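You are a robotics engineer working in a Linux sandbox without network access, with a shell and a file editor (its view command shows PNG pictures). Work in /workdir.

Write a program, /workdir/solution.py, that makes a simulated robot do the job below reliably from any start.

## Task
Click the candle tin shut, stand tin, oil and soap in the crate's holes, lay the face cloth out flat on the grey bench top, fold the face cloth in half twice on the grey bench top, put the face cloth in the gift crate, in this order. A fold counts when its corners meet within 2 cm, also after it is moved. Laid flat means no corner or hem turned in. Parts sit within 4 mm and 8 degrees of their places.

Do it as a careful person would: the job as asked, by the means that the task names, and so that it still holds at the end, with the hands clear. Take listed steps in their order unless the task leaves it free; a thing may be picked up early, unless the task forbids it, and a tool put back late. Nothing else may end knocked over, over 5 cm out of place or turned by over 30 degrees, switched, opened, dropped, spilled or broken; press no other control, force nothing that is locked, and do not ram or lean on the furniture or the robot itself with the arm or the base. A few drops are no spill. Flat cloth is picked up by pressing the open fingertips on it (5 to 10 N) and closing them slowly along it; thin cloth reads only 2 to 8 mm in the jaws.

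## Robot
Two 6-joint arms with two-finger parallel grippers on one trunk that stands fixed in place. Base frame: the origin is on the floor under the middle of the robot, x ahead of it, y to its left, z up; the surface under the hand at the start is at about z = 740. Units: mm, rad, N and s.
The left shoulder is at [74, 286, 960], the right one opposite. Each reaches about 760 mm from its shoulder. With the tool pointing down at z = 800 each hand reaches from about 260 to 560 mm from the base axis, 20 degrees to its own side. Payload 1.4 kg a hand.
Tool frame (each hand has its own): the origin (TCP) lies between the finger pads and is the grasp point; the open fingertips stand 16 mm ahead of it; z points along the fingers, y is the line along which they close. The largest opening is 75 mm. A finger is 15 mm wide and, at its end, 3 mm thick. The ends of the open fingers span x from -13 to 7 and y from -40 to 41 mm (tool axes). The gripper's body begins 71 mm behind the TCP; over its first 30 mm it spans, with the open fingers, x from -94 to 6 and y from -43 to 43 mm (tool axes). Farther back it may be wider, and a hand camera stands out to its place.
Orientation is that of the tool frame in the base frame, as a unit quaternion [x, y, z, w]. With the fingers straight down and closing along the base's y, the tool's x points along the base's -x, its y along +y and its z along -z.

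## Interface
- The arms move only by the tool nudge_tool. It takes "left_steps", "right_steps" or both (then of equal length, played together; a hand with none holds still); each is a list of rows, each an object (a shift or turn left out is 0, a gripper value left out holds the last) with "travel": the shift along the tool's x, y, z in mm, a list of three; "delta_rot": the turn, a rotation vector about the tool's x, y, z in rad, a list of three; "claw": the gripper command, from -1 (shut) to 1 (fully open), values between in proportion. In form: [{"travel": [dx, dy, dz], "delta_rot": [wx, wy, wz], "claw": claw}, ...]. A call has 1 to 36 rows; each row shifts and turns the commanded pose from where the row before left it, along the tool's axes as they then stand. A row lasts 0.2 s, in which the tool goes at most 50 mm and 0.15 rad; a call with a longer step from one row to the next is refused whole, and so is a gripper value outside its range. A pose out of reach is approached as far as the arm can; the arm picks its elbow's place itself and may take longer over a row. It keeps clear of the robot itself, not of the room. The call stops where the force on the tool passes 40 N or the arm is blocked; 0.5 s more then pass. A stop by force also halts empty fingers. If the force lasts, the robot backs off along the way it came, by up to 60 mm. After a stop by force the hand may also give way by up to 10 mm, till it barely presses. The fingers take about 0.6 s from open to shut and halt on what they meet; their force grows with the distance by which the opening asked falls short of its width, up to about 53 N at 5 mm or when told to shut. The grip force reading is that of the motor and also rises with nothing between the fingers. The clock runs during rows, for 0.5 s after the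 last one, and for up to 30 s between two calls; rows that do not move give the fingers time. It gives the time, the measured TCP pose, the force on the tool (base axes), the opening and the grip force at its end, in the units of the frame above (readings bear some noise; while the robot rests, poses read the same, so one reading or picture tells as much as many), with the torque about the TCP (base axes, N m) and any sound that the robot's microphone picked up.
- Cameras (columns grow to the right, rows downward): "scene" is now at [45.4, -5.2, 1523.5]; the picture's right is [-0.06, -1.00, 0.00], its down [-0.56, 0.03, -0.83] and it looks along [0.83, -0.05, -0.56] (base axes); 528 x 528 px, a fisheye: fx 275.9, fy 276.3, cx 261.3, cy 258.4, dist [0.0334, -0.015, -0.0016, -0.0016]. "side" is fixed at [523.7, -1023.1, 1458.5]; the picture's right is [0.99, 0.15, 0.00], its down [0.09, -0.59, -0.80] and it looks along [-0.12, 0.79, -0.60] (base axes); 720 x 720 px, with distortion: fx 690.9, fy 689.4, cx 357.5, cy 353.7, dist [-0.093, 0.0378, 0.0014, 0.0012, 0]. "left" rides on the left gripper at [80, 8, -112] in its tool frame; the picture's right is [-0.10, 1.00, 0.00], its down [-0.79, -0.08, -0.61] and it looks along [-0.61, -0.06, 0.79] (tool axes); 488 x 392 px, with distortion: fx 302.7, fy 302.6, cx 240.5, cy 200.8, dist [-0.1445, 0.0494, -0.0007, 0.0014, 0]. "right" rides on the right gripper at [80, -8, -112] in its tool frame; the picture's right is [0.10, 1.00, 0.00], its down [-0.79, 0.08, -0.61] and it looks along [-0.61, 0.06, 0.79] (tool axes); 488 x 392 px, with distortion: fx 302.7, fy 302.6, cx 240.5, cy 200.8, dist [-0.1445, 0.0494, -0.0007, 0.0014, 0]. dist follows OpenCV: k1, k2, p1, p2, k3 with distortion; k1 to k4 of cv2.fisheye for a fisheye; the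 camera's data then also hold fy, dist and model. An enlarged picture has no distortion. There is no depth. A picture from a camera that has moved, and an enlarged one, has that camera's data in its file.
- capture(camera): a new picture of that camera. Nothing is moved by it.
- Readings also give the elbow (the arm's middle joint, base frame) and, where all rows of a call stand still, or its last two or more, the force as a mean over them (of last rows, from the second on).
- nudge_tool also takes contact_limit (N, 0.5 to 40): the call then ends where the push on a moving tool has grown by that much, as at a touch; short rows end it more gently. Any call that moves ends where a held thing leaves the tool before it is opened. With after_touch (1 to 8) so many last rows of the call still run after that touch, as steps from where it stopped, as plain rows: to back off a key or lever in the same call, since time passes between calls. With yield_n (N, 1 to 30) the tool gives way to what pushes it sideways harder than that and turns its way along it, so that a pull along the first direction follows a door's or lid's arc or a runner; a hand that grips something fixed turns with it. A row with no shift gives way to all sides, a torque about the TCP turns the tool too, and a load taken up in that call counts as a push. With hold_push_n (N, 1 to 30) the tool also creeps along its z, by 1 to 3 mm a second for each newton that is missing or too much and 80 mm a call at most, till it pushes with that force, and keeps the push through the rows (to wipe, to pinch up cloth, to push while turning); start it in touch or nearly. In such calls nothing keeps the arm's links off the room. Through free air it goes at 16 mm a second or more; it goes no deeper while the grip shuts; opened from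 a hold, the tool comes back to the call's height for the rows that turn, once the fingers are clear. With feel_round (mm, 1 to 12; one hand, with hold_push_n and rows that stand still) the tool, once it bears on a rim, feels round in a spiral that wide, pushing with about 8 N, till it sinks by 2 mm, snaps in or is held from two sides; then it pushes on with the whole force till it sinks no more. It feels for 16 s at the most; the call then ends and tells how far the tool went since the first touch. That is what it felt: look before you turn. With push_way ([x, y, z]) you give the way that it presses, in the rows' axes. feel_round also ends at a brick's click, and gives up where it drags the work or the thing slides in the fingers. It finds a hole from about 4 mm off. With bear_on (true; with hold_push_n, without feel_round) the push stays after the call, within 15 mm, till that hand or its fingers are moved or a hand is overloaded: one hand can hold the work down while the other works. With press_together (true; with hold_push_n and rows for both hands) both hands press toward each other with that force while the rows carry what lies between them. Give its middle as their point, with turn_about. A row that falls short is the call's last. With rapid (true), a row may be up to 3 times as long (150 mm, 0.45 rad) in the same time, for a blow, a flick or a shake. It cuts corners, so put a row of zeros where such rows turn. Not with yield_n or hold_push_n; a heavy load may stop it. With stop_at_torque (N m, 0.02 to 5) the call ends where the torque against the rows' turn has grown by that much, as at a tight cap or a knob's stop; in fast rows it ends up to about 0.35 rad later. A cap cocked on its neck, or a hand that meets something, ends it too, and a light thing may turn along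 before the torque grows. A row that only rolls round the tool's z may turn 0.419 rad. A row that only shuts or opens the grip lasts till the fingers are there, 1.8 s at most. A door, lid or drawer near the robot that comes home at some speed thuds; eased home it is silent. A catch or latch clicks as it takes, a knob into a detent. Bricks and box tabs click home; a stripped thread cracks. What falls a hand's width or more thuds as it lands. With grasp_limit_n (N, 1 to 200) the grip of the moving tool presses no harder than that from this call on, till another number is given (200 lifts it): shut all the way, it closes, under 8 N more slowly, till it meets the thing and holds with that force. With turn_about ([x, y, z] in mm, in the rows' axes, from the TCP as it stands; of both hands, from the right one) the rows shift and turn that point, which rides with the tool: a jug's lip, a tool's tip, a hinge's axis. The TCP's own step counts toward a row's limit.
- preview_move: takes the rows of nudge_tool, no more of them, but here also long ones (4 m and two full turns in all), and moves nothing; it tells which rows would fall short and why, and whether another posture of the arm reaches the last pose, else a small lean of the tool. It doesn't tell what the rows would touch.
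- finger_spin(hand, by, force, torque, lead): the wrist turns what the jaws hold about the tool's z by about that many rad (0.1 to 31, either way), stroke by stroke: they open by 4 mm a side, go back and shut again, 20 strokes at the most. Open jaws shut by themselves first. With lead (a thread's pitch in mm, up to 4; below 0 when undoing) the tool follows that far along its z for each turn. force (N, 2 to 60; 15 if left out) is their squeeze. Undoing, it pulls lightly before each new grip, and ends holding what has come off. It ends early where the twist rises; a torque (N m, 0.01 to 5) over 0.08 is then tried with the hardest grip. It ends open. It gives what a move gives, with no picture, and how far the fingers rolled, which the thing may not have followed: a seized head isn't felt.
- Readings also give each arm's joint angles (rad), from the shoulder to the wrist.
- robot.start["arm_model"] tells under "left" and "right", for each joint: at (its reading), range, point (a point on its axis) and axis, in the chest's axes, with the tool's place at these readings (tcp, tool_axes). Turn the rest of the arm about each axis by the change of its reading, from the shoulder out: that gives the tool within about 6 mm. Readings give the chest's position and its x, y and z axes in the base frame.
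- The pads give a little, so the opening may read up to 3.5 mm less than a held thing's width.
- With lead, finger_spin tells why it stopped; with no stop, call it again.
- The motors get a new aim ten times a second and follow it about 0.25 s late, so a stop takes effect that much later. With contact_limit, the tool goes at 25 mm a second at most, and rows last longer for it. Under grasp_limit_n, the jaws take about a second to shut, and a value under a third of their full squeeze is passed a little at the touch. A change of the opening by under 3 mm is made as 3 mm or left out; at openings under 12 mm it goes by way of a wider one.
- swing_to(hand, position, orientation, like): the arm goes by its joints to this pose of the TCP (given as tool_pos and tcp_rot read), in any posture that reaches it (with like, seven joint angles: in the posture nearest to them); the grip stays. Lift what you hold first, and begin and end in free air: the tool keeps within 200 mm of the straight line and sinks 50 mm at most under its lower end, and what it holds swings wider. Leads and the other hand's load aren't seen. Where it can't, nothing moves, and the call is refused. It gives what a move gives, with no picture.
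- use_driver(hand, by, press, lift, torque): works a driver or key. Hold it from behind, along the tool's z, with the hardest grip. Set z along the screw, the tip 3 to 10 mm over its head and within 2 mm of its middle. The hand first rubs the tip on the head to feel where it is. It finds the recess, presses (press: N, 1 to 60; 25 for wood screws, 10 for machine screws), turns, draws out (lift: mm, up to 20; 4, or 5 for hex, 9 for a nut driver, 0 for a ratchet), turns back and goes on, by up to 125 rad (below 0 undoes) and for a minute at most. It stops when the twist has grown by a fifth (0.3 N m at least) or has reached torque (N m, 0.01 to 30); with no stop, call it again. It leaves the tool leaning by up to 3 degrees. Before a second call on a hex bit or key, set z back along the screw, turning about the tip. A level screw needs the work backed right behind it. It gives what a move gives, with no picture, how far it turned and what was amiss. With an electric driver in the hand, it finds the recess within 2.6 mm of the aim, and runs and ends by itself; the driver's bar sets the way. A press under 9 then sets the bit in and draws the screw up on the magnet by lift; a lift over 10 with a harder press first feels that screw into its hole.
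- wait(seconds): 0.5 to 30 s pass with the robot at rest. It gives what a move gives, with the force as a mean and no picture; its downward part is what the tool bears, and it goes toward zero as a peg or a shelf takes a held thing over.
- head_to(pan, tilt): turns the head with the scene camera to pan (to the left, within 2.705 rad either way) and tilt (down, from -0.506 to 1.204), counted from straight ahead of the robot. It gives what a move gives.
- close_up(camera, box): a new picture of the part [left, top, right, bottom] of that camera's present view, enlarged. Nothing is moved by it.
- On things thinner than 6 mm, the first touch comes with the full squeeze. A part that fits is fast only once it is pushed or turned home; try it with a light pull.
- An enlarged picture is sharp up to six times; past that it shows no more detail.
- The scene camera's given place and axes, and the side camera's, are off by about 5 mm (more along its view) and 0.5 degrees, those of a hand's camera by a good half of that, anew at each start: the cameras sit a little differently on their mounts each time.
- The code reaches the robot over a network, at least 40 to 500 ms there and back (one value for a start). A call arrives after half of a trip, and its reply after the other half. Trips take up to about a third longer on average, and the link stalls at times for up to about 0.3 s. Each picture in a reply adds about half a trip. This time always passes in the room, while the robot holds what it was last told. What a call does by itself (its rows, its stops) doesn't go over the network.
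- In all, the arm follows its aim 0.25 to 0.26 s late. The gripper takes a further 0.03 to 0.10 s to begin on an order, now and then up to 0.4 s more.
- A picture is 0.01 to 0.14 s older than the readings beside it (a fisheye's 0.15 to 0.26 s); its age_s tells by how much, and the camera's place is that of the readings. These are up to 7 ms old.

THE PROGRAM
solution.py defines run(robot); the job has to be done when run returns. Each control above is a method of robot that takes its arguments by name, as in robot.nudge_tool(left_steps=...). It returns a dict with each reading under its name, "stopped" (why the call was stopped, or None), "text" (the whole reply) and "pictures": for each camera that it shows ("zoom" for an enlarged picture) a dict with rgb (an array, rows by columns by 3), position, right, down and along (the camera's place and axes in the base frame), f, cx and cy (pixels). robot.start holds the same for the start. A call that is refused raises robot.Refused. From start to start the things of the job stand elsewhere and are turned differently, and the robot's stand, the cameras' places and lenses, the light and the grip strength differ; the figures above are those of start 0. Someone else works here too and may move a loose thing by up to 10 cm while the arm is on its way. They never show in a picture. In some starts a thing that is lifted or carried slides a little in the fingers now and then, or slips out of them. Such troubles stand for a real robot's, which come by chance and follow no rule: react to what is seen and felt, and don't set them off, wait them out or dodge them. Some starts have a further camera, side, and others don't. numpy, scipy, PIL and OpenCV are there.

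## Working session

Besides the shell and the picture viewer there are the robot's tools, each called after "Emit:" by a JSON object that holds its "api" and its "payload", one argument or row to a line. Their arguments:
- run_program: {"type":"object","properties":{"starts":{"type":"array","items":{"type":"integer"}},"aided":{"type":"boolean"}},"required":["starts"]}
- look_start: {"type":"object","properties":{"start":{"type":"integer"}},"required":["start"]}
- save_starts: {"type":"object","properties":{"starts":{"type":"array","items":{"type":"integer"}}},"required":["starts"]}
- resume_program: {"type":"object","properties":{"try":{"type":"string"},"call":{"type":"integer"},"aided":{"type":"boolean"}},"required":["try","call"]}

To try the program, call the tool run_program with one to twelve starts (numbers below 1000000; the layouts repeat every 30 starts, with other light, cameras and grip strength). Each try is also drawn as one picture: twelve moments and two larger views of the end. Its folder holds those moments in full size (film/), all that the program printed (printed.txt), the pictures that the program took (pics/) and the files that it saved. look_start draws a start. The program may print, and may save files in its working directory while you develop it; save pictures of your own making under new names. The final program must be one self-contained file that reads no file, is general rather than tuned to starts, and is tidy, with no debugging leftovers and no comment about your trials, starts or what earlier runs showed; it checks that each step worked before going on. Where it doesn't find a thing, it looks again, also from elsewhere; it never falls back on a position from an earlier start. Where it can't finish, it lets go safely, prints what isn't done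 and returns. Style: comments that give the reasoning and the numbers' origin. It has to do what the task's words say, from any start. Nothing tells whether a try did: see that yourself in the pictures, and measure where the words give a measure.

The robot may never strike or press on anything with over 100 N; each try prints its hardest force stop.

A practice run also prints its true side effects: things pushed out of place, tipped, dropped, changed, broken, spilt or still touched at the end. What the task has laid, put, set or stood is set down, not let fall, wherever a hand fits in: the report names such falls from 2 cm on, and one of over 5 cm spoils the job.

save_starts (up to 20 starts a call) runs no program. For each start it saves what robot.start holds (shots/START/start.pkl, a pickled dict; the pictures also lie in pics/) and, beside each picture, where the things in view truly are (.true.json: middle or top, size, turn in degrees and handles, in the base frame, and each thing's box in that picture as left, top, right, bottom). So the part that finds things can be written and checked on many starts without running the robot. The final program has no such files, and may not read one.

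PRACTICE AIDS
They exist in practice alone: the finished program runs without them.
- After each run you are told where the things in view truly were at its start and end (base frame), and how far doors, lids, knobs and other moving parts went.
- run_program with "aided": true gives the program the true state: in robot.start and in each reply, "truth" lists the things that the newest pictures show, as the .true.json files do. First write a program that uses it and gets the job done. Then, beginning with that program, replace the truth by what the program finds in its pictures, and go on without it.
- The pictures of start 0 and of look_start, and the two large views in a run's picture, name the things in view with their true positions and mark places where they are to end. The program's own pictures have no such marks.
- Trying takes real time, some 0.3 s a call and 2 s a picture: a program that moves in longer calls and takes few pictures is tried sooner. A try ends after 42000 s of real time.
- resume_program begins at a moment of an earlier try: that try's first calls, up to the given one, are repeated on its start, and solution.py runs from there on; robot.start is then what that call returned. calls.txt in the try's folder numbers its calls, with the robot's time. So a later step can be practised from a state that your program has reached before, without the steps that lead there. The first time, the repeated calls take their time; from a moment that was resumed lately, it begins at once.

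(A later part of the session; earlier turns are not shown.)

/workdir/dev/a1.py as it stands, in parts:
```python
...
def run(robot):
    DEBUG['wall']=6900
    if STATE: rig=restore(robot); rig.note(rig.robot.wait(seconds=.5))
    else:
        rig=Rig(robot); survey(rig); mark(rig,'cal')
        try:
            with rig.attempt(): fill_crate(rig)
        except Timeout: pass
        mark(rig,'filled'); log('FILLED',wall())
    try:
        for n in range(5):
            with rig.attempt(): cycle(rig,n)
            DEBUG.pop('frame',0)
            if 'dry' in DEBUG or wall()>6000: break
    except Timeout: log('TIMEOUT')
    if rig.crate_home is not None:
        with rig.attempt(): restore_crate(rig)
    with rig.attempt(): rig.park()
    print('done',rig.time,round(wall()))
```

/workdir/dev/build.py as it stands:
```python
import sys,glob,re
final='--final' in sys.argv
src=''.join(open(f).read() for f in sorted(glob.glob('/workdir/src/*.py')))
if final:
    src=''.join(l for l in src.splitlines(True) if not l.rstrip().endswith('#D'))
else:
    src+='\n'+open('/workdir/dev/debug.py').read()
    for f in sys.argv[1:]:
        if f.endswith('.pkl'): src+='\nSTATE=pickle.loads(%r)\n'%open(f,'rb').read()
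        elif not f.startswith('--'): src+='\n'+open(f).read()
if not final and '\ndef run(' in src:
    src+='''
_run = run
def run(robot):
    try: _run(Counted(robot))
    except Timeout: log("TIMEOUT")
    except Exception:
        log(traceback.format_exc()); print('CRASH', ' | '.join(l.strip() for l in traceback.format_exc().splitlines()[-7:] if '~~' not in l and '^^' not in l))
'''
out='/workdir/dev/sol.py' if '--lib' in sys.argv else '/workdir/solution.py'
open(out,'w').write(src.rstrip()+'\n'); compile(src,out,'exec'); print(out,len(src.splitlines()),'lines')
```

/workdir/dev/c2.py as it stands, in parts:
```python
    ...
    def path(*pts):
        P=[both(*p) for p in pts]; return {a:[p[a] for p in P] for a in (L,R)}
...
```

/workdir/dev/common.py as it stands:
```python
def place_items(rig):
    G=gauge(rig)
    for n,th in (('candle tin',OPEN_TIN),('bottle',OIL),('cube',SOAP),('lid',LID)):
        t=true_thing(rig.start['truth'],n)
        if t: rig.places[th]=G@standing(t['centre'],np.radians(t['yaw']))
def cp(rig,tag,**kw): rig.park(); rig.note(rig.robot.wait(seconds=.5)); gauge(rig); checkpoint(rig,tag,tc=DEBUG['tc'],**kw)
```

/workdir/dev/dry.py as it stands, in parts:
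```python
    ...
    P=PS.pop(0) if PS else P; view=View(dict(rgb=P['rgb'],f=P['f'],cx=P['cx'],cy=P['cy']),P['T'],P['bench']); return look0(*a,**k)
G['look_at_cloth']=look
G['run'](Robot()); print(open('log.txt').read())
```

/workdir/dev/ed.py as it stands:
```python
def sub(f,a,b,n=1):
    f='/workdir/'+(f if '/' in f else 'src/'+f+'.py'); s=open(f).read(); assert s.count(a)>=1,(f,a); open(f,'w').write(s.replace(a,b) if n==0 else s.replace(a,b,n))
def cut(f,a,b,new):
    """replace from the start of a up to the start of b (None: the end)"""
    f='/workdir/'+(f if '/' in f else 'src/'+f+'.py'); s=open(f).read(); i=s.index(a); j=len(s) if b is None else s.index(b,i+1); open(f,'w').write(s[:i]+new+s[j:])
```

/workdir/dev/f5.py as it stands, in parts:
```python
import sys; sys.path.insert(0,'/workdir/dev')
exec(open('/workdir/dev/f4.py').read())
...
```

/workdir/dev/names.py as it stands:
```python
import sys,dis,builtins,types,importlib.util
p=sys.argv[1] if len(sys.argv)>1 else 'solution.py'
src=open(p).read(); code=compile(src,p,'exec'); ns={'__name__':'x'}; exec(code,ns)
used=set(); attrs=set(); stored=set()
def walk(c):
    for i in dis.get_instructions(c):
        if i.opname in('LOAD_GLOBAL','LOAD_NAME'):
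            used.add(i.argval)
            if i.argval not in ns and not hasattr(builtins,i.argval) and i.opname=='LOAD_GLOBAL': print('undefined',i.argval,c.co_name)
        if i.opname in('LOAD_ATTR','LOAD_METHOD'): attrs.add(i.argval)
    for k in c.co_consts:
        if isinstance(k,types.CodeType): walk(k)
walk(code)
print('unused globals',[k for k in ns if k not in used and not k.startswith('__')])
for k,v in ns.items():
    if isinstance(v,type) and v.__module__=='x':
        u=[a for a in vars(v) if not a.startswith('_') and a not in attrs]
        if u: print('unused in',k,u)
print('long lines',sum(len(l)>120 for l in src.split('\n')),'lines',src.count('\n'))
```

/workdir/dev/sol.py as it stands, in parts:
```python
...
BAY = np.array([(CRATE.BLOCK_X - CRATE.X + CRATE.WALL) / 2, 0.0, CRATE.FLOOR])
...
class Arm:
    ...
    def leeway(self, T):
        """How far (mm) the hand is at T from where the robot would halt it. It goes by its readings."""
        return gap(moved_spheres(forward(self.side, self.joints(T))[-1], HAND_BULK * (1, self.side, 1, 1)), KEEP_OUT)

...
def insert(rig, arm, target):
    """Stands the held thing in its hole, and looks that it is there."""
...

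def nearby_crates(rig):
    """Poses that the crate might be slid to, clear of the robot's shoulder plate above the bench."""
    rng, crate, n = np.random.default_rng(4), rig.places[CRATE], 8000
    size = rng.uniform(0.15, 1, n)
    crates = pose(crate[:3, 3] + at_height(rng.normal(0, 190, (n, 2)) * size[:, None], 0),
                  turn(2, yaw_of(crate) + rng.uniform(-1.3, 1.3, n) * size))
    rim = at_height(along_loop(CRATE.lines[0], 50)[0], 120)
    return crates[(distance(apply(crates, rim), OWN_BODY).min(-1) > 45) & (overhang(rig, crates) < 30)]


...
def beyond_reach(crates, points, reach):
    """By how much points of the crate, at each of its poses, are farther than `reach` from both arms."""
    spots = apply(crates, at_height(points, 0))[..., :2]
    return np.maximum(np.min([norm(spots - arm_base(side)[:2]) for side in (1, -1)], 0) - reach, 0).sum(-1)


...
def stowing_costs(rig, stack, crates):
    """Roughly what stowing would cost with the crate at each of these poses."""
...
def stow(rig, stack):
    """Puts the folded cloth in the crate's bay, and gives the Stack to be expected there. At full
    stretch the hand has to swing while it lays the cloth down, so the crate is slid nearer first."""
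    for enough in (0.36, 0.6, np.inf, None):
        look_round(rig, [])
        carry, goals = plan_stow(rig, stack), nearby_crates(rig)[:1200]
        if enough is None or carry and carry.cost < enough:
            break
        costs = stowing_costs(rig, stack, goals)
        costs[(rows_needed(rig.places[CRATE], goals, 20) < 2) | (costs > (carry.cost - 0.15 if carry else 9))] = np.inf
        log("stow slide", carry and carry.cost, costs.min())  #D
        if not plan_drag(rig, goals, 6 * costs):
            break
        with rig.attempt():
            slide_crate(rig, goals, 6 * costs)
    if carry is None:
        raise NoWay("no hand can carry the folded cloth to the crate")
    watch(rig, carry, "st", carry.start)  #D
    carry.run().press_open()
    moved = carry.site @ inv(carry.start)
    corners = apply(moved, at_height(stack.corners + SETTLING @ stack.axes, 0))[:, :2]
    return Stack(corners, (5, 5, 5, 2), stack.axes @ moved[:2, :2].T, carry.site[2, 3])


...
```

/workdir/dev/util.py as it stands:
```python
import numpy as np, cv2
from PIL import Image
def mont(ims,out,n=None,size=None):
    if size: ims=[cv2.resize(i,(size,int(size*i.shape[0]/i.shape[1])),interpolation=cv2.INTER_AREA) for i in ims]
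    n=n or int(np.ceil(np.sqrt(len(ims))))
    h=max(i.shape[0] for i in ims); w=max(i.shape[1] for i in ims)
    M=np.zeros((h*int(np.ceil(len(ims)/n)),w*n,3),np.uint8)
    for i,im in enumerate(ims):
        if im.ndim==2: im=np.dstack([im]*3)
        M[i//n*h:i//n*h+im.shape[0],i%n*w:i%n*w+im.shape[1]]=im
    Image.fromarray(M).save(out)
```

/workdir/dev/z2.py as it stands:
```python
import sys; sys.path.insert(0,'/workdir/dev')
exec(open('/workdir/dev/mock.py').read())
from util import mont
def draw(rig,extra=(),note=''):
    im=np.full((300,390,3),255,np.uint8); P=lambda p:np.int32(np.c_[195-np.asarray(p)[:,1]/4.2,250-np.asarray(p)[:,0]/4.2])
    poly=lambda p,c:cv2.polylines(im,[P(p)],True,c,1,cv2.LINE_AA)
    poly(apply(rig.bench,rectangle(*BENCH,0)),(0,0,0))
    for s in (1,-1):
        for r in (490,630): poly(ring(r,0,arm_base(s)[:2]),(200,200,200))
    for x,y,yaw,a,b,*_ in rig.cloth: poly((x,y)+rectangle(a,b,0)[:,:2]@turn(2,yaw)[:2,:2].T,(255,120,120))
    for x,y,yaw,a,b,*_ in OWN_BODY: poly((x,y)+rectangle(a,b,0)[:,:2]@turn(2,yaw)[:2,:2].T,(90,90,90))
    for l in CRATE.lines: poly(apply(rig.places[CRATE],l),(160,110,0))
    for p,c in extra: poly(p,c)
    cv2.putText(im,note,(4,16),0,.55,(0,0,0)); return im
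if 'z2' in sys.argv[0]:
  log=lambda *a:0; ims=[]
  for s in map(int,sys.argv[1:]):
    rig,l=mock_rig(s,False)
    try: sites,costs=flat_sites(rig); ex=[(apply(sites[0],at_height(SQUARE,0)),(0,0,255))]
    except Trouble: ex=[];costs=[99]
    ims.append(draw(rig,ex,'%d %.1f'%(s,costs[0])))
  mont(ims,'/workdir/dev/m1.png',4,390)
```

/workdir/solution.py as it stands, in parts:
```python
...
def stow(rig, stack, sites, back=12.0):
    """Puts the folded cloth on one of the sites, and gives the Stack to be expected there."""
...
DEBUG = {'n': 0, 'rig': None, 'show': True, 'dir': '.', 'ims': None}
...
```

```bash
cd /workdir; python3 - <<'EOF'
import sys; sys.path.insert(0,'/workdir/dev')
from ed import *
sub('70_folding','nearby_crates(rig)[:1200]','nearby_crates(rig)')
sub('70_folding','        costs = stowing_costs(rig, stack, goals)\n','        goals = goals[np.argsort(beyond_reach(goals, [BAY], 540), kind="stable")[:1200]]\n        costs = stowing_costs(rig, stack, goals)\n')
EOF
python3 dev/build.py --lib; python3 dev/f5.py "[8,18]" | cut -c1-260 & 
grep -c CLOTH runs/035_start41/log.txt; grep -n "CLOTH\|CHECKPOINT" runs/035_start41/log.txt | cut -c1-110 | head -14; wait
```

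```text
/workdir/dev/sol.py 2937 lines
17
23:  60.3 CHECKPOINT cal call 42
108: 337.1 CHECKPOINT filled call 188
112: 346.0 CLOTH area 0.30 sides [108. 228. 107. 182.] true 0.30 [101. 160. 236.  28.] 809.00
116: 385.2 CLOTH area 0.40 sides [ 72. 363.   4. 406.] true 0.40 [180. 257. 277. 171.] 790.00
121: 430.0 CLOTH area 1.00 sides [296. 277. 286. 296.] true 0.98 [284. 273. 286. 293.] 754.00
129: 467.6 CLOTH area 1.00 sides [299. 284. 296. 290.] true 1.00 [299. 285. 296. 289.] 751.00
130: 470.1 CHECKPOINT flat0 call 229
146: 494.1 CHECKPOINT half0 call 241
153: 526.9 CLOTH area 0.27 sides [144. 157. 139. 144.] true 0.28 [25. 12. 28. 19.] 774.00
158: 539.2 CHECKPOINT quarter0 call 255
168: 585.3 CLOTH area 0.21 sides [127. 129. 144. 123.] true 0.24 [12. 12. 32. 16.] 787.00
182: 632.9 CLOTH area 0.22 sides [128. 135. 145. 124.] true 0.25 [17.  9. 27. 18.] 783.00
196: 679.7 CLOTH area 0.22 sides [132. 138. 144. 124.] true 0.25 [17.  8. 25. 16.] 784.00
203: 696.8 CLOTH area 0.27 sides [138. 155. 147. 140.] true 0.25 [17.  8. 25. 16.] 784.00
8 max tilt 31 | room inf | CLEAR | SLIDE r [-53, -152] -8 | flat [397, 150] -2 2.0 | f1 drag 0 l-90/0 r90/14 0.10 | f2 l90/0 0.00 | st r90/40 0.41 | fetch r-90/40 0.36 18 s
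18 max tilt 53 | room inf | CLEAR | SLIDE l [-60, -154] -0 | flat [397, 150] -2 1.4 | f1 drag 0 l-90/0 r90/14 0.10 | f2 l90/0 0.00 | SLIDE r [-33, 30] 2 | st r90/29 0.36 | fetch NONE 15 s
```

```bash
cd /workdir; python3 dev/build.py dev/common.py dev/a1.py runs/035_start41/state_filled.pkl && sed -i "s/^G\['look_at_cloth'\]=look/G['look_at_cloth']=look; G['look_round']=lambda *a:[]/" dev/dry.py && timeout 500 python3 dev/dry.py 035_start41 0,1,2,3,4,5 2>&1 | cut -c1-190 | grep -v "  T \|pinch" | tail -42
```

```text
/workdir/solution.py 2979 lines
done 541.6999999999997 9
 337.6 CYCLE 0 0.01
 337.6 room 0.30 0.30
 338.1 CLOTH area 0.30 sides [108. 228. 107. 182.] true 0.30 [101. 160. 236.  28.] 809.00
 338.1 corner [ 452.1 -152.6] 1.31 True
 338.1 carry [('right', [0.0, 0.0])] [ 461.8 -125.2  740. ] [70.7  0. ] -> [ 343.4 -138.   740. ] [74.8  0. ] 0.63 rows 65
 373.8 CLOTH area 0.40 sides [ 72. 363.   4. 406.] true 0.40 [180. 257. 277. 171.] 790.00
 373.8 hem [ 353.5 -163.2] [465.8  94. ] -0.09 True
 373.8 carry [('right', [-90.0, 0.0]), ('left', [-90.0, 0.0])] [398.4 -26.9 740. ] [157.   0.] -> [573.8  63.3 740. ] [178.7   0. ] 0.85 rows 47
 405.1 CLOTH area 1.00 sides [296. 277. 286. 296.] true 0.98 [284. 273. 286. 293.] 754.00
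 405.1 turn over [602.  194.6] [305.3 219.6] 2.15 False
 405.1 hem [602.  194.6] [305.3 219.6] 2.15 False
 405.1 turn over [579.7 -91.7] [602.  194.6] 0.04 False
 405.1 hem [579.7 -91.7] [602.  194.6] 0.04 True
 405.1 carry [('right', [180.0, 0.0]), ('left', [180.0, 0.0])] [567.7  52.3 740. ] [175.2   0. ] -> [573.8  63.3 740. ] [178.7   0. ] 2.20 rows 53
 436.8 CLOTH area 1.00 sides [299. 284. 296. 290.] true 1.00 [299. 285. 296. 289.] 751.00
 436.8 CHECKPOINT flat0 call 217
 436.8 drag 75.70
 436.8 carry [('left', [90.0, 0.0]), ('right', [90.0, 0.0])] [327.2  74.7 740. ] [-3.2  0. ] -> [464.8  64.  740. ] [-4.3  0. ] 0.00 rows 18
 451.5 aim [ 8.  -3.9 11.  -3.9]
 456.9 look down left 0.01
 456.9 look down right 1.46
 458.8 pairs [[0, 2], [0, -3]]
 458.8 SEEN1 [[-21, -1], [264, -20], [258, -30], [-30, -1]]
 458.8 CHECKPOINT half0 call 225
 458.8 carry [('left', [90.0, 14.0])] [455.9 197.2 740. ] [-94.3   0. ] -> [435.1 -24.3 740. ] [-94.3   0. ] 0.10 rows 16
 483.8 CLOTH area 0.27 sides [144. 157. 139. 144.] true 0.28 [25. 12. 28. 19.] 774.00
 483.8 extent [160.  162.5] 0.27
 483.8 look down right 0.52
 488.5 CHANCE 0.00 [[22, -30], [21, -30], [18, 0], [0, 0]] env [21, 5]
 488.5 CHECKPOINT quarter0 call 234
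 488.5 VAR3 0 0
 488.5 carry [('right', [90.0, 14.0])] [461.1  35.8 752. ] [-94.3   0. ] -> [ 437.4 -388.5  745. ] [-68.   0.] 0.12 rows 49
 522.5 CLOTH area 0.21 sides [127. 129. 144. 123.] true 0.24 [12. 12. 32. 16.] 787.00
 522.5 extent [135.7 161.4] 0.21
 522.5 look down right 0.76
 526.0 CHANCE 0.00 [[11, -35], [11, -41], [12, -7], [0, 0]] env [7, 1]
 526.0 CHECKPOINT stowed0 call 245
 526.0 drag right [ 324.6 -378.7  781. ] [-68.   0.   0.] [ 480.2 -392.8  740. ] [22.  0.] -> [ 557.1 -398.9  740. ] [23.9  0. ] 0.18
 532.2 wall 8 [0 0 0]
 535.8 dragged 8 [0 0 0] [ 557.1 -398.9  740. ] [23.9  0. ]
```

```bash
cd /workdir; sed -n '/^def seat_of/,$p' src/45_finding.py; sed -n '/^def put_in/,$p' src/50_placing.py
```

```text
def seat_of(rig, thing):
    return rig.places[CRATE] @ pose(at_height(HOLES[thing.name], CRATE.FLOOR))


def is_seated(rig, thing):
    return thing.name in HOLES and thing in rig.places and norm((rig.places[thing] - seat_of(rig, thing))[:3, 3]) < 0.5


def shows_in_hole(rig, thing):
    """Whether the head sees a thing standing in its hole. Its share of matching edges and half
    that of its colour come to over 0.7 for a filled hole, and to under 0.57 for an empty one."""
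    seat = seat_of(rig, thing)
    view = rig.close_view(seat[:3, 3], 200)
    colour = slide_onto(view, evidence_for(rig, view, thing), thing, seat, 6)[1]
    fit = fit_edges(view, thing, seat, PLACED / 2, rig.things(but=[thing]), None, 3)
    log("in hole", thing.name, fit.share, colour)  #D
    return fit.share + colour / 2 > 0.6 and norm((fit.T - seat)[:3, 3]) < 6


def look_round(rig, wanted):
    """Brings the places of the crate and of the wanted things up to date, since someone may have
    moved them. What the head cannot see, the hands look for. Gives the things that are not found."""
    rig.park()
    rig.note(rig.robot.wait(seconds=0.5))
    track_crate(rig)
    view = rig.overview()
    rig.cloth = Outline(view).solids()
    for thing in wanted:
        if thing in rig.places and not is_seated(rig, thing) and not still_there(rig, view, thing):
            del rig.places[thing]
    identify(rig, view, rig.close_view, wanted)
    rig.places.update({thing: seat_of(rig, thing) for thing in wanted
                       if thing.name in HOLES and thing not in rig.places and shows_in_hole(rig, thing)})
    if set(wanted) - set(rig.places):
        grid = np.stack(np.meshgrid(*[np.arange(30 - half, half - 20, 40) for half in BENCH]), -1).reshape(-1, 2)
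        points = apply(rig.bench, at_height(grid, 5))
        points = points[np.min([norm(points - arm_base(side)) for side in (1, -1)], 0) < 780]
        sight = points + np.linspace(0.03, 0.3, 20)[:, None, None] * (view.eye - points)
        behind = distance(sight, OWN_BODY + rig.things() + rig.cloth).min(0) < 30
        for arm, T in lookouts(rig, points[behind]):
            rig.travel({arm: T, rig.other(arm): rig.other(arm).rest}, WIDE_OPEN)
            identify(rig, rig.hand_view(arm), lambda spot, half: rig.hand_close_view(arm, spot, half), wanted)
            if not set(wanted) - set(rig.places):
                break
    return [thing for thing in wanted if thing not in rig.places]
def put_in(rig, arm, base, target, mouth):
    """Sets the held thing into its seat on the crate or the open tin. Both are measured in the same
    hand's pictures, so that the arm's errors drop out. The joints have some play, so a correction
    is checked by another look. Gives the target as seen."""
    for attempt in range(4):
        over = backed(target @ inv(arm.grip), 45, mouth + 10)
        if attempt:
            rig.move({arm: [backed(arm.T, 0, 24), over]}, 15)
        else:
            rig.travel({arm: over})
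        check_hold(rig, arm)
        seen = sight_seat(rig, arm, base) @ target
        ways = entries(rig, arm, seen, mouth)
        way = ways[attempt % len(ways)]
        rig.move({arm: [backed(way[0], 4, 14), way[0]]}, 12)
        for _ in range(3 * (base is CRATE)):
            better = sight_seat(rig, arm, base) @ target
            way, seen = better @ inv(seen) @ way, better
            aside = at_height(heading(bearing(way[0, :3, 3] - arm_base(arm.side)) + np.pi / 2), 0)
            miss = (way[0] - arm.T)[:3, 3] @ aside
            log("  aim", (way[0] - arm.T)[:3, 3], miss)  #D
            if abs(miss) < 1.3:
                break
            rig.move({arm: shifted(arm.T, miss * aside)})
        way = leading(shifted(way, UP * (arm.T - way[0])[2, 3]), 3.0)
        keys = [arm.T, *way[[0, 0, 1, 2, 3, 4, 4]]]
        track = np.concatenate([between(A, B, n) for A, B, n in zip(keys, keys[1:], (1, 4, 7, 5, 8, 3, 3))])
        rig.play({arm: track}, hold_push_n=3.0, push_way=downward([arm]))
        log("entered", arm.held.name, len(ways), np.degrees(tool_angles(way[0, :3, :3]) - tool_angles(way[-1, :3, :3])), (arm.T @ arm.grip - seen)[:3, 3], np.degrees(lean_of(arm.T @ arm.grip)), arm.force)  #D
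        if (arm.T @ arm.grip - seen)[2, 3] < 7:
            return seen
    raise Trouble(f"the {arm.held.name} did not go into its place")


def insert(rig, arm, target):
    """Stands the held thing in its hole, and looks that it is there."""
    thing = arm.held
    seen = put_in(rig, arm, CRATE, target, CRATE.BLOCK_TOP - CRATE.FLOOR)
    release(rig, arm, thing)
    view, others = rig.hand_close_view(arm, apply(seen, thing.middle), 62), rig.things(but=[CRATE])
    others += CRATE.solids(seen @ inv(target) @ rig.places[CRATE])
    fit = max([fit_edges(view, thing, seen, PLACED / 2, others, evidence, window)
               for evidence, window in ((None, 4), (evidence_for(rig, view, thing), 13))], key=lambda fit: fit.share)
    log("seated", thing.name, fit.share, (fit.T - seen)[:3, 3], np.degrees(lean_of(fit.T)))  #D
    if fit.share < 0.3 or norm((fit.T - seen)[:3, 3]) > 11:
        raise Trouble(f"the {thing.name} is not seen standing in its hole")
    rig.places[thing] = target


def push_home(rig, arm, before, pushes):
    """Pushes with one force after the other till a click is heard, and takes the push off again."""
    for push in pushes:
        if "snap" not in rig.heard:
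            push_down(rig, arm, push, 10, before)
            before = push
    push_down(rig, arm, 1.0, 7, before)
    return "snap" in rig.heard


def put_lid_on(rig, arm, target):
    """Sets the held lid on the tin, and pushes it home as hard as the fingers hold it."""
    rig.heard = ""
    put_in(rig, arm, OPEN_TIN, target, OPEN_TIN.height - LID_SEAT)
    rig.lid_on, rig.tin_shut = True, push_home(rig, arm, 3.0, (11, 19))
    rig.places[TIN] = rig.places.pop(OPEN_TIN)
    release(rig, arm, LID)


def press_lid(rig):
    """Presses the middle of the lid with the shut fingers, harder and harder, till it clicks."""
    known, presses = rig.places[TIN], shifted(grips_on(LID), UP * (TIN.height - GRIP_HEIGHT[LID]))
    costs = np.array([grip_costs(rig, arm, known @ presses, WIDE_OPEN, [TIN]) + TILTS[:, None] for arm in rig.arms])
    if not np.isfinite(costs.min()):
        raise NoWay("no hand can press on the lid")
    k, tilt, azimuth = np.unravel_index(np.argmin(costs), costs.shape)
    arm, press = rig.arms[k], presses[tilt, azimuth]
    rig.travel({arm: backed(known @ press, 25, 12), rig.other(arm): rig.other(arm).rest}, WIDE_OPEN)
    fit = locate(rig, rig.hand_close_view(arm, apply(known, TIN.middle), 75), TIN, [known], 20, 4)
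    if fit is None:
        del rig.places[TIN]
        raise Trouble("the tin is not where it was")
    T = pose(fit.T[:3, 3], known[:3, :3]) @ press
    rig.move({arm: backed(T, 0, 12)}, 20, 0.0, rest=2)
    push_down(rig, arm, 4.0, 8)
    rig.tin_shut = push_home(rig, arm, 4.0, (19, 25, 30))
    rig.move({arm: [backed(T, 0, 14), backed(T, 25, 16)]}, 15)
    if not rig.tin_shut:
        raise Trouble("the lid did not click")
```

```bash
cd /workdir; cat >> dev/a1.py <<'EOF'
_log=log
def log(*a):
    _log(*a)
    if a[0]=='trouble' and isinstance(a[1],str):
        DEBUG['bugs']=DEBUG.get('bugs',0)+1
        if DEBUG['bugs']>=3: DEBUG['wall']=0
EOF
sed -i "s/            if 'dry' in DEBUG or wall()>6000: break/            if 'dry' in DEBUG or wall()>min(5800,DEBUG['wall']): break/; s/DEBUG\['wall'\]=6900/DEBUG['wall']=6600/" dev/a1.py
python3 dev/build.py dev/common.py dev/a1.py; python3 dev/names.py | tail -3 | cut -c1-200; python3 -c "
exec(open('/workdir/solution.py').read()); print('ok')"; cp -r src /tmp/src_batchB
```

```text
/workdir/solution.py 2983 lines
unused globals ['side_shot', 'variant', 'place_items', 'cp']
long lines 60 lines 2983
ok
```

Emit:
{"api": "run_program", "payload": {
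  "starts": [95,72,79,68,84,66,88,62,73,82,85,80],
  "aided": true
}}

```text
start 95: the program ran to its end; ended at 1022 s after 386 calls; force stops 0; side effects: none; picture: runs/037_start95/film.png
truly, at the start (base frame, mm): gift crate middle [512.0, -390.0, 760.0], turned 166.0 degrees; copper candle tin middle [266.0, -237.0, 765.0], turned -133.0 degrees; bath oil bottle middle [288.0, -379.0, 778.0], turned 140.0 degrees; soap cube middle [295.0, -464.0, 757.0], turned 15.0 degrees; copper tin lid middle [222.0, -452.0, 746.0], turned 88.0 degrees; face cloth middle [299.0, -28.0, 764.0], its own corners [[359.0, 14.0, 743.0], [258.0, 0.0, 743.0], [212.0, -147.0, 743.0], [393.0, 6.0, 743.0]], 29% lying open; grey bench top top [423.0, -100.0, 740.0], turned -90.0 degrees; gift crate top [549.0, -398.0, 745.0], turned 166.0 degrees
truly, at the end (base frame, mm): gift crate middle [512.0, -390.0, 760.0], turned 166.0 degrees; copper candle tin middle [266.0, -237.0, 765.0], turned -133.0 degrees; bath oil bottle middle [288.0, -379.0, 778.0], turned 140.0 degrees; soap cube middle [295.0, -464.0, 757.0], turned 15.0 degrees; copper tin lid middle [234.0, -376.0, 746.0], turned 88.0 degrees; face cloth middle [548.0, -406.0, 761.0], its own corners [[591.0, -487.0, 761.0], [607.0, -479.0, 767.0], [606.0, -486.0, 748.0], [598.0, -486.0, 756.0]], 23% lying open; grey bench top top [423.0, -100.0, 740.0], turned -90.0 degrees; gift crate top [549.0, -398.0, 745.0], turned 166.0 degrees
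done 1022.0 6353

start 72: the program ran to its end; ended at 993 s after 433 calls; force stops 0; side effects: none; picture: runs/037_start72/film.png
truly, at the start (base frame, mm): gift crate middle [627.0, -98.0, 760.0], turned -155.0 degrees; copper candle tin middle [426.0, 204.0, 765.0], turned -79.0 degrees; bath oil bottle middle [335.0, -213.0, 778.0], turned -165.0 degrees; soap cube middle [355.0, -113.0, 757.0], turned -174.0 degrees; copper tin lid middle [371.0, 88.0, 746.0], turned 46.0 degrees; face cloth middle [500.0, 220.0, 766.0], its own corners [[536.0, 276.0, 744.0], [456.0, 228.0, 744.0], [464.0, 70.0, 743.0], [547.0, 277.0, 743.0]], 27% lying open; grey bench top top [573.0, 250.0, 740.0], turned -90.0 degrees; gift crate top [661.0, -82.0, 745.0], turned -155.0 degrees
truly, at the end (base frame, mm): gift crate middle [613.0, -109.0, 760.0], turned -158.0 degrees; copper candle tin middle [545.0, -201.0, 770.0], turned 37.0 degrees; bath oil bottle middle [520.0, -140.0, 783.0], turned 112.0 degrees; soap cube middle [498.0, -85.0, 762.0], turned 112.0 degrees; copper tin lid middle [545.0, -201.0, 791.0], turned 158.0 degrees; face cloth middle [635.0, -105.0, 760.0], its own corners [[726.0, -129.0, 765.0], [719.0, -146.0, 749.0], [721.0, -143.0, 756.0], [721.0, -146.0, 764.0]], 24% lying open; grey bench top top [573.0, 250.0, 740.0], turned -90.0 degrees; gift crate top [648.0, -94.0, 745.0], turned -158.0 degrees
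done 992.0 6379

start 79: the program ran to its end; ended at 471 s after 260 calls; force stops 0; side effects: none; picture: runs/037_start79/film.png
truly, at the start (base frame, mm): gift crate middle [550.0, 306.0, 760.0], turned -58.0 degrees; copper candle tin middle [436.0, 107.0, 765.0], turned 51.0 degrees; bath oil bottle middle [603.0, 27.0, 778.0], turned 21.0 degrees; soap cube middle [677.0, 76.0, 757.0], turned -157.0 degrees; copper tin lid middle [297.0, 261.0, 746.0], turned -59.0 degrees; face cloth middle [358.0, 343.0, 769.0], its own corners [[316.0, 403.0, 743.0], [331.0, 306.0, 743.0], [468.0, 240.0, 746.0], [380.0, 445.0, 743.0]], 24% lying open; grey bench top top [405.0, 405.0, 740.0], turned -45.0 degrees; gift crate top [530.0, 338.0, 745.0], turned -58.0 degrees
truly, at the end (base frame, mm): gift crate middle [548.0, 306.0, 760.0], turned -58.0 degrees; copper candle tin middle [652.0, 254.0, 770.0], turned 39.0 degrees; bath oil bottle middle [595.0, 219.0, 783.0], turned -21.0 degrees; soap cube middle [544.0, 188.0, 762.0], turned 122.0 degrees; copper tin lid middle [652.0, 254.0, 791.0], turned -102.0 degrees; face cloth middle [314.0, 529.0, 758.0], its own corners [[390.0, 463.0, 752.0], [379.0, 608.0, 743.0], [403.0, 492.0, 743.0], [186.0, 598.0, 760.0]], 35% lying open; grey bench top top [405.0, 405.0, 740.0], turned -45.0 degrees; gift crate top [528.0, 338.0, 745.0], turned -58.0 degrees
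done 470.4 2914

start 68: the program ran to its end; ended at 1381 s after 619 calls; force stops 0; side effects: none; picture: runs/037_start68/film.png
truly, at the start (base frame, mm): gift crate middle [655.0, -33.0, 760.0], turned 141.0 degrees; copper candle tin middle [333.0, -15.0, 765.0], turned -1.0 degrees; bath oil bottle middle [423.0, -125.0, 778.0], turned -127.0 degrees; soap cube middle [601.0, -264.0, 757.0], turned 125.0 degrees; copper tin lid middle [521.0, -214.0, 746.0], turned -118.0 degrees; face cloth middle [403.0, 182.0, 763.0], its own corners [[356.0, 235.0, 745.0], [377.0, 128.0, 743.0], [536.0, 99.0, 743.0], [363.0, 262.0, 743.0]], 31% lying open; grey bench top top [441.0, 158.0, 740.0], turned -45.0 degrees; gift crate top [684.0, -57.0, 745.0], turned 141.0 degrees
truly, at the end (base frame, mm): gift crate middle [659.0, -35.0, 760.0], turned 142.0 degrees; copper candle tin middle [543.0, -21.0, 770.0], turned 7.0 degrees; bath oil bottle middle [585.0, 31.0, 783.0], turned -167.0 degrees; soap cube middle [621.0, 78.0, 762.0], turned 142.0 degrees; copper tin lid middle [543.0, -21.0, 791.0], turned 154.0 degrees; face cloth middle [701.0, -63.0, 760.0], its own corners [[799.0, -68.0, 761.0], [794.0, -54.0, 768.0], [801.0, -47.0, 749.0], [798.0, -55.0, 754.0]], 24% lying open; grey bench top top [441.0, 158.0, 740.0], turned -45.0 degrees; gift crate top [688.0, -58.0, 745.0], turned 142.0 degrees
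done 1380.0 7327

start 84: the program ran to its end; ended at 1305 s after 569 calls; force stops 0; side effects: none; picture: runs/037_start84/film.png
truly, at the start (base frame, mm): gift crate middle [711.0, -26.0, 760.0], turned -65.0 degrees; copper candle tin middle [319.0, 27.0, 765.0], turned 8.0 degrees; bath oil bottle middle [473.0, -190.0, 778.0], turned -10.0 degrees; soap cube middle [572.0, -288.0, 757.0], turned 57.0 degrees; copper tin lid middle [662.0, -267.0, 746.0], turned -39.0 degrees; face cloth middle [404.0, 92.0, 765.0], its own corners [[397.0, 156.0, 743.0], [360.0, 64.0, 743.0], [465.0, -54.0, 743.0], [411.0, 169.0, 743.0]], 30% lying open; grey bench top top [441.0, 158.0, 740.0], turned -45.0 degrees; gift crate top [696.0, 8.0, 745.0], turned -65.0 degrees
truly, at the end (base frame, mm): gift crate middle [747.0, -77.0, 760.0], turned -59.0 degrees; copper candle tin middle [850.0, -129.0, 770.0], turned 68.0 degrees; bath oil bottle middle [792.0, -163.0, 783.0], turned -9.0 degrees; soap cube middle [742.0, -196.0, 762.0], turned 121.0 degrees; copper tin lid middle [850.0, -129.0, 791.0], turned 51.0 degrees; face cloth middle [450.0, 105.0, 743.0], its own corners [[241.0, 93.0, 745.0], [464.0, -100.0, 752.0], [660.0, 118.0, 746.0], [441.0, 313.0, 750.0]], 100% lying open; grey bench top top [441.0, 158.0, 740.0], turned -45.0 degrees; gift crate top [727.0, -44.0, 745.0], turned -59.0 degrees
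done 1304.5 6849

start 66: the program ran to its end; ended at 1018 s after 410 calls; force stops 0; side effects: none; picture: runs/037_start66/film.png
truly, at the start (base frame, mm): gift crate middle [502.0, -373.0, 760.0], turned -63.0 degrees; copper candle tin middle [253.0, -474.0, 765.0], turned 63.0 degrees; bath oil bottle middle [209.0, -224.0, 778.0], turned 25.0 degrees; soap cube middle [309.0, -264.0, 757.0], turned -178.0 degrees; copper tin lid middle [225.0, -573.0, 746.0], turned 57.0 degrees; face cloth middle [411.0, -59.0, 763.0], its own corners [[415.0, 13.0, 744.0], [354.0, -78.0, 743.0], [445.0, -213.0, 743.0], [439.0, 26.0, 743.0]], 31% lying open; grey bench top top [423.0, -100.0, 740.0], turned -90.0 degrees; gift crate top [484.0, -339.0, 745.0], turned -63.0 degrees
truly, at the end (base frame, mm): gift crate middle [502.0, -373.0, 760.0], turned -63.0 degrees; copper candle tin middle [601.0, -433.0, 770.0], turned 44.0 degrees; bath oil bottle middle [209.0, -224.0, 778.0], turned 25.0 degrees; soap cube middle [309.0, -264.0, 757.0], turned -178.0 degrees; copper tin lid middle [601.0, -433.0, 791.0], turned 39.0 degrees; face cloth middle [480.0, -340.0, 761.0], its own corners [[443.0, -426.0, 750.0], [450.0, -432.0, 753.0], [450.0, -436.0, 759.0], [461.0, -427.0, 771.0]], 23% lying open; grey bench top top [423.0, -100.0, 740.0], turned -90.0 degrees; gift crate top [484.0, -339.0, 745.0], turned -63.0 degrees
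done 1017.5 5994

start 88: the program ran to its end; ended at 921 s after 383 calls; force stops 0; side effects: none; picture: runs/037_start88/film.png
truly, at the start (base frame, mm): gift crate middle [485.0, -300.0, 760.0], turned -75.0 degrees; copper candle tin middle [229.0, -229.0, 765.0], turned -115.0 degrees; bath oil bottle middle [235.0, -372.0, 778.0], turned -106.0 degrees; soap cube middle [227.0, -433.0, 757.0], turned 127.0 degrees; copper tin lid middle [231.0, 5.0, 746.0], turned 44.0 degrees; face cloth middle [333.0, 30.0, 765.0], its own corners [[395.0, 84.0, 743.0], [292.0, 53.0, 743.0], [269.0, -96.0, 743.0], [437.0, 59.0, 745.0]], 30% lying open; grey bench top top [423.0, 0.0, 740.0], turned -90.0 degrees; gift crate top [475.0, -264.0, 745.0], turned -75.0 degrees
truly, at the end (base frame, mm): gift crate middle [484.0, -300.0, 760.0], turned -75.0 degrees; copper candle tin middle [569.0, -379.0, 770.0], turned 66.0 degrees; bath oil bottle middle [503.0, -397.0, 783.0], turned 134.0 degrees; soap cube middle [447.0, -412.0, 762.0], turned 15.0 degrees; copper tin lid middle [569.0, -379.0, 791.0], turned -134.0 degrees; face cloth middle [478.0, -264.0, 762.0], its own corners [[455.0, -353.0, 759.0], [446.0, -351.0, 758.0], [467.0, -355.0, 763.0], [444.0, -345.0, 762.0]], 22% lying open; grey bench top top [423.0, 0.0, 740.0], turned -90.0 degrees; gift crate top [474.0, -264.0, 745.0], turned -75.0 degrees
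done 920.9 6070

start 62: the program ran to its end; ended at 1221 s after 587 calls; force stops 3, the hardest at 83 N; side effects: none; picture: runs/037_start62/film.png
truly, at the start (base frame, mm): gift crate middle [543.0, -141.0, 760.0], turned -102.0 degrees; copper candle tin middle [280.0, 133.0, 765.0], turned 88.0 degrees; bath oil bottle middle [371.0, 158.0, 778.0], turned 2.0 degrees; soap cube middle [357.0, -208.0, 757.0], turned 169.0 degrees; copper tin lid middle [351.0, -44.0, 746.0], turned 177.0 degrees; face cloth middle [404.0, 278.0, 763.0], its own corners [[426.0, 335.0, 743.0], [347.0, 277.0, 745.0], [406.0, 125.0, 743.0], [451.0, 357.0, 743.0]], 31% lying open; grey bench top top [473.0, 150.0, 740.0], turned -90.0 degrees; gift crate top [550.0, -104.0, 745.0], turned -102.0 degrees
truly, at the end (base frame, mm): gift crate middle [550.0, -138.0, 760.0], turned -99.0 degrees; copper candle tin middle [594.0, -246.0, 770.0], turned -14.0 degrees; bath oil bottle middle [527.0, -235.0, 783.0], turned -127.0 degrees; soap cube middle [357.0, -208.0, 757.0], turned 169.0 degrees; copper tin lid middle [594.0, -246.0, 791.0], turned 76.0 degrees; face cloth middle [628.0, -28.0, 763.0], its own corners [[747.0, -49.0, 746.0], [515.0, 78.0, 753.0], [634.0, -5.0, 743.0], [566.0, -197.0, 756.0]], 37% lying open; grey bench top top [473.0, 150.0, 740.0], turned -90.0 degrees; gift crate top [556.0, -101.0, 745.0], turned -99.0 degrees
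done 1220.1 6152

start 73: the program ran to its end; ended at 1059 s after 473 calls; force stops 0; side effects: none; picture: runs/037_start73/film.png
truly, at the start (base frame, mm): gift crate middle [630.0, -238.0, 760.0], turned -126.0 degrees; copper candle tin middle [512.0, 12.0, 765.0], turned -168.0 degrees; bath oil bottle middle [343.0, -402.0, 778.0], turned -151.0 degrees; soap cube middle [373.0, -312.0, 757.0], turned 54.0 degrees; copper tin lid middle [367.0, -204.0, 746.0], turned -159.0 degrees; face cloth middle [450.0, 103.0, 767.0], its own corners [[495.0, 150.0, 743.0], [397.0, 108.0, 743.0], [387.0, -40.0, 743.0], [522.0, 148.0, 743.0]], 28% lying open; grey bench top top [573.0, 50.0, 740.0], turned -90.0 degrees; gift crate top [652.0, -208.0, 745.0], turned -126.0 degrees
truly, at the end (base frame, mm): gift crate middle [629.0, -256.0, 760.0], turned -126.0 degrees; copper candle tin middle [621.0, -371.0, 770.0], turned -160.0 degrees; bath oil bottle middle [566.0, -331.0, 783.0], turned -40.0 degrees; soap cube middle [518.0, -297.0, 762.0], turned 54.0 degrees; copper tin lid middle [621.0, -371.0, 791.0], turned -151.0 degrees; face cloth middle [505.0, 106.0, 743.0], its own corners [[338.0, -23.0, 744.0], [631.0, -53.0, 743.0], [667.0, 239.0, 743.0], [385.0, 270.0, 744.0]], 99% lying open; grey bench top top [573.0, 50.0, 740.0], turned -90.0 degrees; gift crate top [652.0, -226.0, 745.0], turned -126.0 degrees
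done 1058.1 6781

start 82: the program ran to its end; ended at 1019 s after 414 calls; force stops 0; side effects: none; picture: runs/037_start82/film.png
truly, at the start (base frame, mm): gift crate middle [535.0, -506.0, 760.0], turned 41.0 degrees; copper candle tin middle [344.0, -227.0, 765.0], turned -67.0 degrees; bath oil bottle middle [313.0, -456.0, 778.0], turned -168.0 degrees; soap cube middle [234.0, -373.0, 757.0], turned -172.0 degrees; copper tin lid middle [301.0, -605.0, 746.0], turned -107.0 degrees; face cloth middle [394.0, -50.0, 764.0], its own corners [[415.0, 24.0, 743.0], [341.0, -47.0, 743.0], [379.0, -200.0, 743.0], [463.0, 28.0, 744.0]], 30% lying open; grey bench top top [473.0, -150.0, 740.0], turned -90.0 degrees; gift crate top [506.0, -531.0, 745.0], turned 41.0 degrees
truly, at the end (base frame, mm): gift crate middle [527.0, -500.0, 760.0], turned 39.0 degrees; copper candle tin middle [567.0, -392.0, 770.0], turned -68.0 degrees; bath oil bottle middle [609.0, -445.0, 783.0], turned 126.0 degrees; soap cube middle [645.0, -490.0, 762.0], turned -142.0 degrees; copper tin lid middle [567.0, -392.0, 791.0], turned -114.0 degrees; face cloth middle [502.0, -517.0, 764.0], its own corners [[518.0, -604.0, 756.0], [520.0, -601.0, 749.0], [526.0, -598.0, 768.0], [509.0, -611.0, 763.0]], 20% lying open; grey bench top top [473.0, -150.0, 740.0], turned -90.0 degrees; gift crate top [498.0, -524.0, 745.0], turned 39.0 degrees
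done 1017.9 6481

start 85: the program ran to its end; ended at 1291 s after 711 calls; force stops 0; side effects: bath tin on the floor; picture: runs/037_start85/film.png
truly, at the start (base frame, mm): gift crate middle [601.0, -374.0, 760.0], turned -6.0 degrees; copper candle tin middle [345.0, -209.0, 765.0], turned 81.0 degrees; bath oil bottle middle [499.0, -117.0, 778.0], turned 3.0 degrees; soap cube middle [353.0, -467.0, 757.0], turned 165.0 degrees; copper tin lid middle [455.0, -193.0, 746.0], turned -94.0 degrees; face cloth middle [532.0, 13.0, 764.0], its own corners [[580.0, 63.0, 743.0], [482.0, 32.0, 743.0], [470.0, -108.0, 769.0], [623.0, 63.0, 743.0]], 29% lying open; grey bench top top [573.0, -50.0, 740.0], turned -90.0 degrees; gift crate top [563.0, -369.0, 745.0], turned -6.0 degrees
truly, at the end (base frame, mm): gift crate middle [577.0, -418.0, 760.0], turned -8.0 degrees; copper candle tin middle [260.0, -101.0, 25.0], turned 42.0 degrees; bath oil bottle middle [499.0, -117.0, 778.0], turned 3.0 degrees; soap cube middle [366.0, -526.0, 757.0], turned 143.0 degrees; copper tin lid middle [260.0, -101.0, 46.0], turned -49.0 degrees; face cloth middle [459.0, 160.0, 749.0], its own corners [[509.0, 120.0, 751.0], [451.0, 339.0, 754.0], [498.0, 74.0, 748.0], [527.0, -20.0, 743.0]], 53% lying open; grey bench top top [573.0, -50.0, 740.0], turned -90.0 degrees; gift crate top [539.0, -413.0, 745.0], turned -8.0 degrees
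done 1290.4 6696

start 80: the program ran to its end; ended at 848 s after 345 calls; force stops 0; side effects: none; picture: runs/037_start80/film.png
truly, at the start (base frame, mm): gift crate middle [568.0, -362.0, 760.0], turned 131.0 degrees; copper candle tin middle [314.0, -232.0, 765.0], turned 158.0 degrees; bath oil bottle middle [325.0, -374.0, 778.0], turned -140.0 degrees; soap cube middle [297.0, -540.0, 757.0], turned -130.0 degrees; copper tin lid middle [323.0, -452.0, 746.0], turned 64.0 degrees; face cloth middle [496.0, 10.0, 766.0], its own corners [[549.0, 57.0, 743.0], [449.0, 21.0, 743.0], [423.0, -127.0, 743.0], [559.0, 56.0, 743.0]], 27% lying open; grey bench top top [523.0, -100.0, 740.0], turned -90.0 degrees; gift crate top [593.0, -390.0, 745.0], turned 131.0 degrees
truly, at the end (base frame, mm): gift crate middle [569.0, -362.0, 760.0], turned 132.0 degrees; copper candle tin middle [458.0, -328.0, 770.0], turned -119.0 degrees; bath oil bottle middle [510.0, -283.0, 783.0], turned 142.0 degrees; soap cube middle [553.0, -244.0, 762.0], turned -139.0 degrees; copper tin lid middle [458.0, -328.0, 791.0], turned -76.0 degrees; face cloth middle [586.0, -388.0, 762.0], its own corners [[606.0, -491.0, 749.0], [591.0, -480.0, 754.0], [588.0, -482.0, 760.0], [599.0, -476.0, 769.0]], 24% lying open; grey bench top top [523.0, -100.0, 740.0], turned -90.0 degrees; gift crate top [594.0, -390.0, 745.0], turned 132.0 degrees
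done 847.9 6087
```

```bash
cd /workdir; for s in 95 66 62 85; do echo "== $s"; sed -n '/CHECKPOINT cal/,/FILLED/p' runs/037_start$s/log.txt | grep "trouble\|stop:\|transfer\|drag \|FILLED\|Error\|carry" | cut -c1-165 | awk '{k=$2 $3 $4 $5; if(c[k]++<3) print}' | head -24; done
```

```text
== 95
  58.8 transfer lid right [ 224.6 -453.7  758.5] [-91.8   0.    0. ] -> [ 269.  -239.5  798.5] [2. 0. 0.] 0.13
  75.5 trouble the lid is not squarely in the fingers
  79.0 trouble no hand can move the lid
  85.5 carry [('right', [180.0, 0.0])] [ 307.1 -136.5  740. ] [128.5   0. ] -> [505.6 -97.2 740. ] [116.3   0. ] 0.47 rows 67
 126.6 trouble no hand can move the lid
 132.8 carry [('left', [0.0, 0.0])] [312.6  64.3 740. ] [2.6 0. ] -> [330.7 266.7 740. ] [-66.1   0. ] 0.38 rows 72
 157.8    gather stop: stopped in row 10 (left hand): the held thing left the tool; the commanded pose is now the measured  ['[311.2  63.7 760.5] [ 2.8 -0.6 -0.2]']
 176.7    stop: stopped in row 30 (left hand): the held thing left the tool; the commanded pose is now the [('left', 0, '[396.3 124.8 828.5] [-138.3   -0.3   -0.5]',
 180.5 trouble the cloth slipped out
 191.1 carry [('right', [180.0, 0.0])] [ 463.3 -123.6  740. ] [141.3   0. ] -> [505.6 -97.2 740. ] [116.3   0. ] 0.47 rows 67
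 232.6 trouble no hand can move the lid
 238.5 carry [('right', [180.0, 0.0])] [536.3 -87.1 740. ] [158.1   0. ] -> [505.6 -97.2 740. ] [116.3   0. ] 0.67 rows 67
 253.2    stop: stopped in row 2 (right hand): the held thing left the tool; the commanded pose is now the [('right', 0, '[532.8 -87.  765.6] [-22.   11.4   0.2]', [
 264.8    stop: stopped in row 3 (right hand): the held thing left the tool; the commanded pose is now the [('right', 0, '[523.1 -85.3 802.5] [-22.2   6.1   3.1]', [
 269.6 trouble the cloth slipped out
 328.9 trouble the cloth could not be pinched
 415.9 carry [('left', [0.0, 0.0])] [265.2 164.2 740. ] [-45.9   0. ] -> [330.7 266.7 740. ] [-66.1   0. ] 0.38 rows 66
 511.2 trouble the cloth slipped out
 525.6 FILLED 3342.89
== 66
  50.0 transfer lid right [ 226.1 -576.5  758.5] [ 0.4  0.  -0. ] -> [ 254.8 -477.5  798.5] [-0.  0.  0.] 0.00
  87.3 transfer tin right [ 251.5 -477.5  795.1] [-0.  24.1  0. ] -> [ 598.5 -435.8  800.1] [-17.9  24.1   0. ] 0.42
 120.5 transfer oil left [ 219.4 -219.4  789.7] [-135.    57.3   -0. ] -> [ 291.3 -349.1  789.7] [-74.3  57.3   0. ] 1.44
 128.3 trouble the oil is not where it was
 136.3 transfer oil left [ 219.4 -219.4  789.7] [-134.9   57.3   -0. ] -> [ 291.3 -349.1  789.7] [-74.3  57.3   0. ] 1.44
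 144.4 trouble the oil is not where it was
 155.1 carry [('right', [0.0, 0.0])] [ 449.5 -188.6  740. ] [85.5  0. ] -> [ 366.4 -122.2  740. ] [79.6  0. ] 0.46 rows 69
 196.5 transfer oil left [ 219.4 -219.4  789.7] [-135.    57.3   -0. ] -> [ 291.3 -349.1  789.7] [-74.3  57.3   0. ] 1.44
 204.0 trouble the oil is not where it was
 230.6 carry [('right', [0.0, 0.0])] [ 376.5 -116.2  740. ] [96.1  0. ] -> [ 366.4 -122.2  740. ] [79.6  0. ] 0.46 rows 66
 303.6 carry [('left', [0.0, 0.0])] [324.5 256.4 740. ] [-71.8   0. ] -> [304.7 270.5 740. ] [-65.5   0. ] 0.53 rows 65
 380.8 carry [('right', [0.0, 0.0])] [361.7 -95.5 740. ] [113.4   0. ] -> [ 366.4 -122.2  740. ] [79.6  0. ] 0.46 rows 66
 506.6 trouble no hand can move the oil
 510.9 carry [('left', [180.0, 0.0])] [491.5 227.4 740. ] [-127.8    0. ] -> [ 366.4 -122.2  740. ] [79.6  0. ] 0.43 rows 60
 547.3 trouble no hand can move the oil
 551.6 carry [('left', [180.0, 0.0])] [483.8  92.9 740. ] [-173.5    0. ] -> [ 366.4 -122.2  740. ] [79.6  0. ] 0.43 rows 61
 576.8    stop: stopped in row 21 (left hand): the held thing left the tool; the commanded pose is now the [('left', 0, '[ 403.4  181.6 1166. ] [  1.7  33.  -11.2]',
 586.0 trouble the cloth slipped out
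 614.8 FILLED 3227.93
== 62
  57.3 transfer lid left [340.2 -45.3 758.5] [ 0.6  0.  -0. ] -> [270.4 132.1 798.5] [-0.  0. -0.] 0.00
  96.5 transfer tin right [268.8 130.5 795.1] [45.  17.2 -0. ] -> [ 568.5 -250.9  800.1] [-57.   17.2   0. ] 0.34
 134.6 transfer oil left [370.5 160.3 792. ] [-120.2    0.     0. ] -> [ 331.6 -100.7  792. ] [-158.7    0.     0. ] 0.85
 168.3 transfer oil right [337.7 -99.4 792. ] [ 0. -0. -0.] -> [ 503.7 -238.6  797. ] [-87.1   0.    0. ] 0.00
 200.3 trouble the oil is not seen standing in its hole
 243.0 carry [('left', [180.0, 0.0])] [400.3 149.  740. ] [74.6  0. ] -> [369.4  37.4 740. ] [79.6  0. ] 0.44 rows 64
 318.8 carry [('left', [180.0, 0.0])] [379.2  38.9 740. ] [96.  0.] -> [369.4  37.4 740. ] [79.6  0. ] 0.44 rows 66
 372.4 trouble no hand can move the oil
 397.6 carry [('left', [180.0, 0.0])] [375.8  41.  740. ] [92.6  0. ] -> [369.4  37.4 740. ] [79.6  0. ] 0.44 rows 66
 409.3    gather stop: stopped in row 9 (left hand): the held thing left the tool; the commanded pose is now the measured o ['[374.5  40.3 756.7] [-87.6  -0.3   0.1]
 470.2 trouble no hand can move the oil
 583.0 trouble no hand can move the oil
 845.6 trouble the oil is nowhere to be seen
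 845.6 FILLED 3836.48
== 85
  54.6 transfer lid right [ 463.  -196.7  758.5] [-90.   0.   0.] -> [ 353.  -214.6  798.5] [-3.3  0.   0. ] 0.00
  93.9 transfer soap right [ 362.8 -472.9  776.5] [-14.7  -0.    0. ] -> [ 377.1 -534.3  776.5] [-36.5   0.    0. ] 0.85
 120.3 drag right [ 454.6 -376.9  781. ] [81.8  0.   0. ] [ 587.2 -431.2  740. ] [-8.2  0. ] -> [ 510.  -406.2  740. ] [-18.8   0. ] 1.34
 145.5 transfer tin right [ 348.4 -214.3  794.8] [-3.3 30.9  0. ] -> [ 617.4 -381.   799.8] [27.1 30.9  0. ] 0.54
 200.3 trouble the crate is not where it was
 204.2 transfer tin right [ 347.1 -213.   794.8] [-48.8  30.9   0. ] -> [ 617.3 -367.1  799.8] [29.5 30.9  0. ] 0.54
 245.9 trouble the crate is not where it was
 251.9 carry [('right', [-135.0, 0.0])] [571.6 -93.7 740. ] [146.   0.] -> [350.7 368.4 740. ] [-52.1   0. ] 3.28 rows 61
 291.0 transfer tin right [ 346.  -213.8  794.8] [-64.2  30.9   0. ] -> [ 619.1 -356.1  799.8] [31.4 30.9  0. ] 0.54
 349.0 trouble the crate is not where it was
 782.6 carry [('left', [0.0, 0.0])] [288.2 297.7 740. ] [34.2  0. ] -> [354.8 253.2 740. ] [-35.1   0. ] 0.91 rows 73
 812.5 trouble the tin is nowhere to be seen
 812.5 FILLED 3822.28
```

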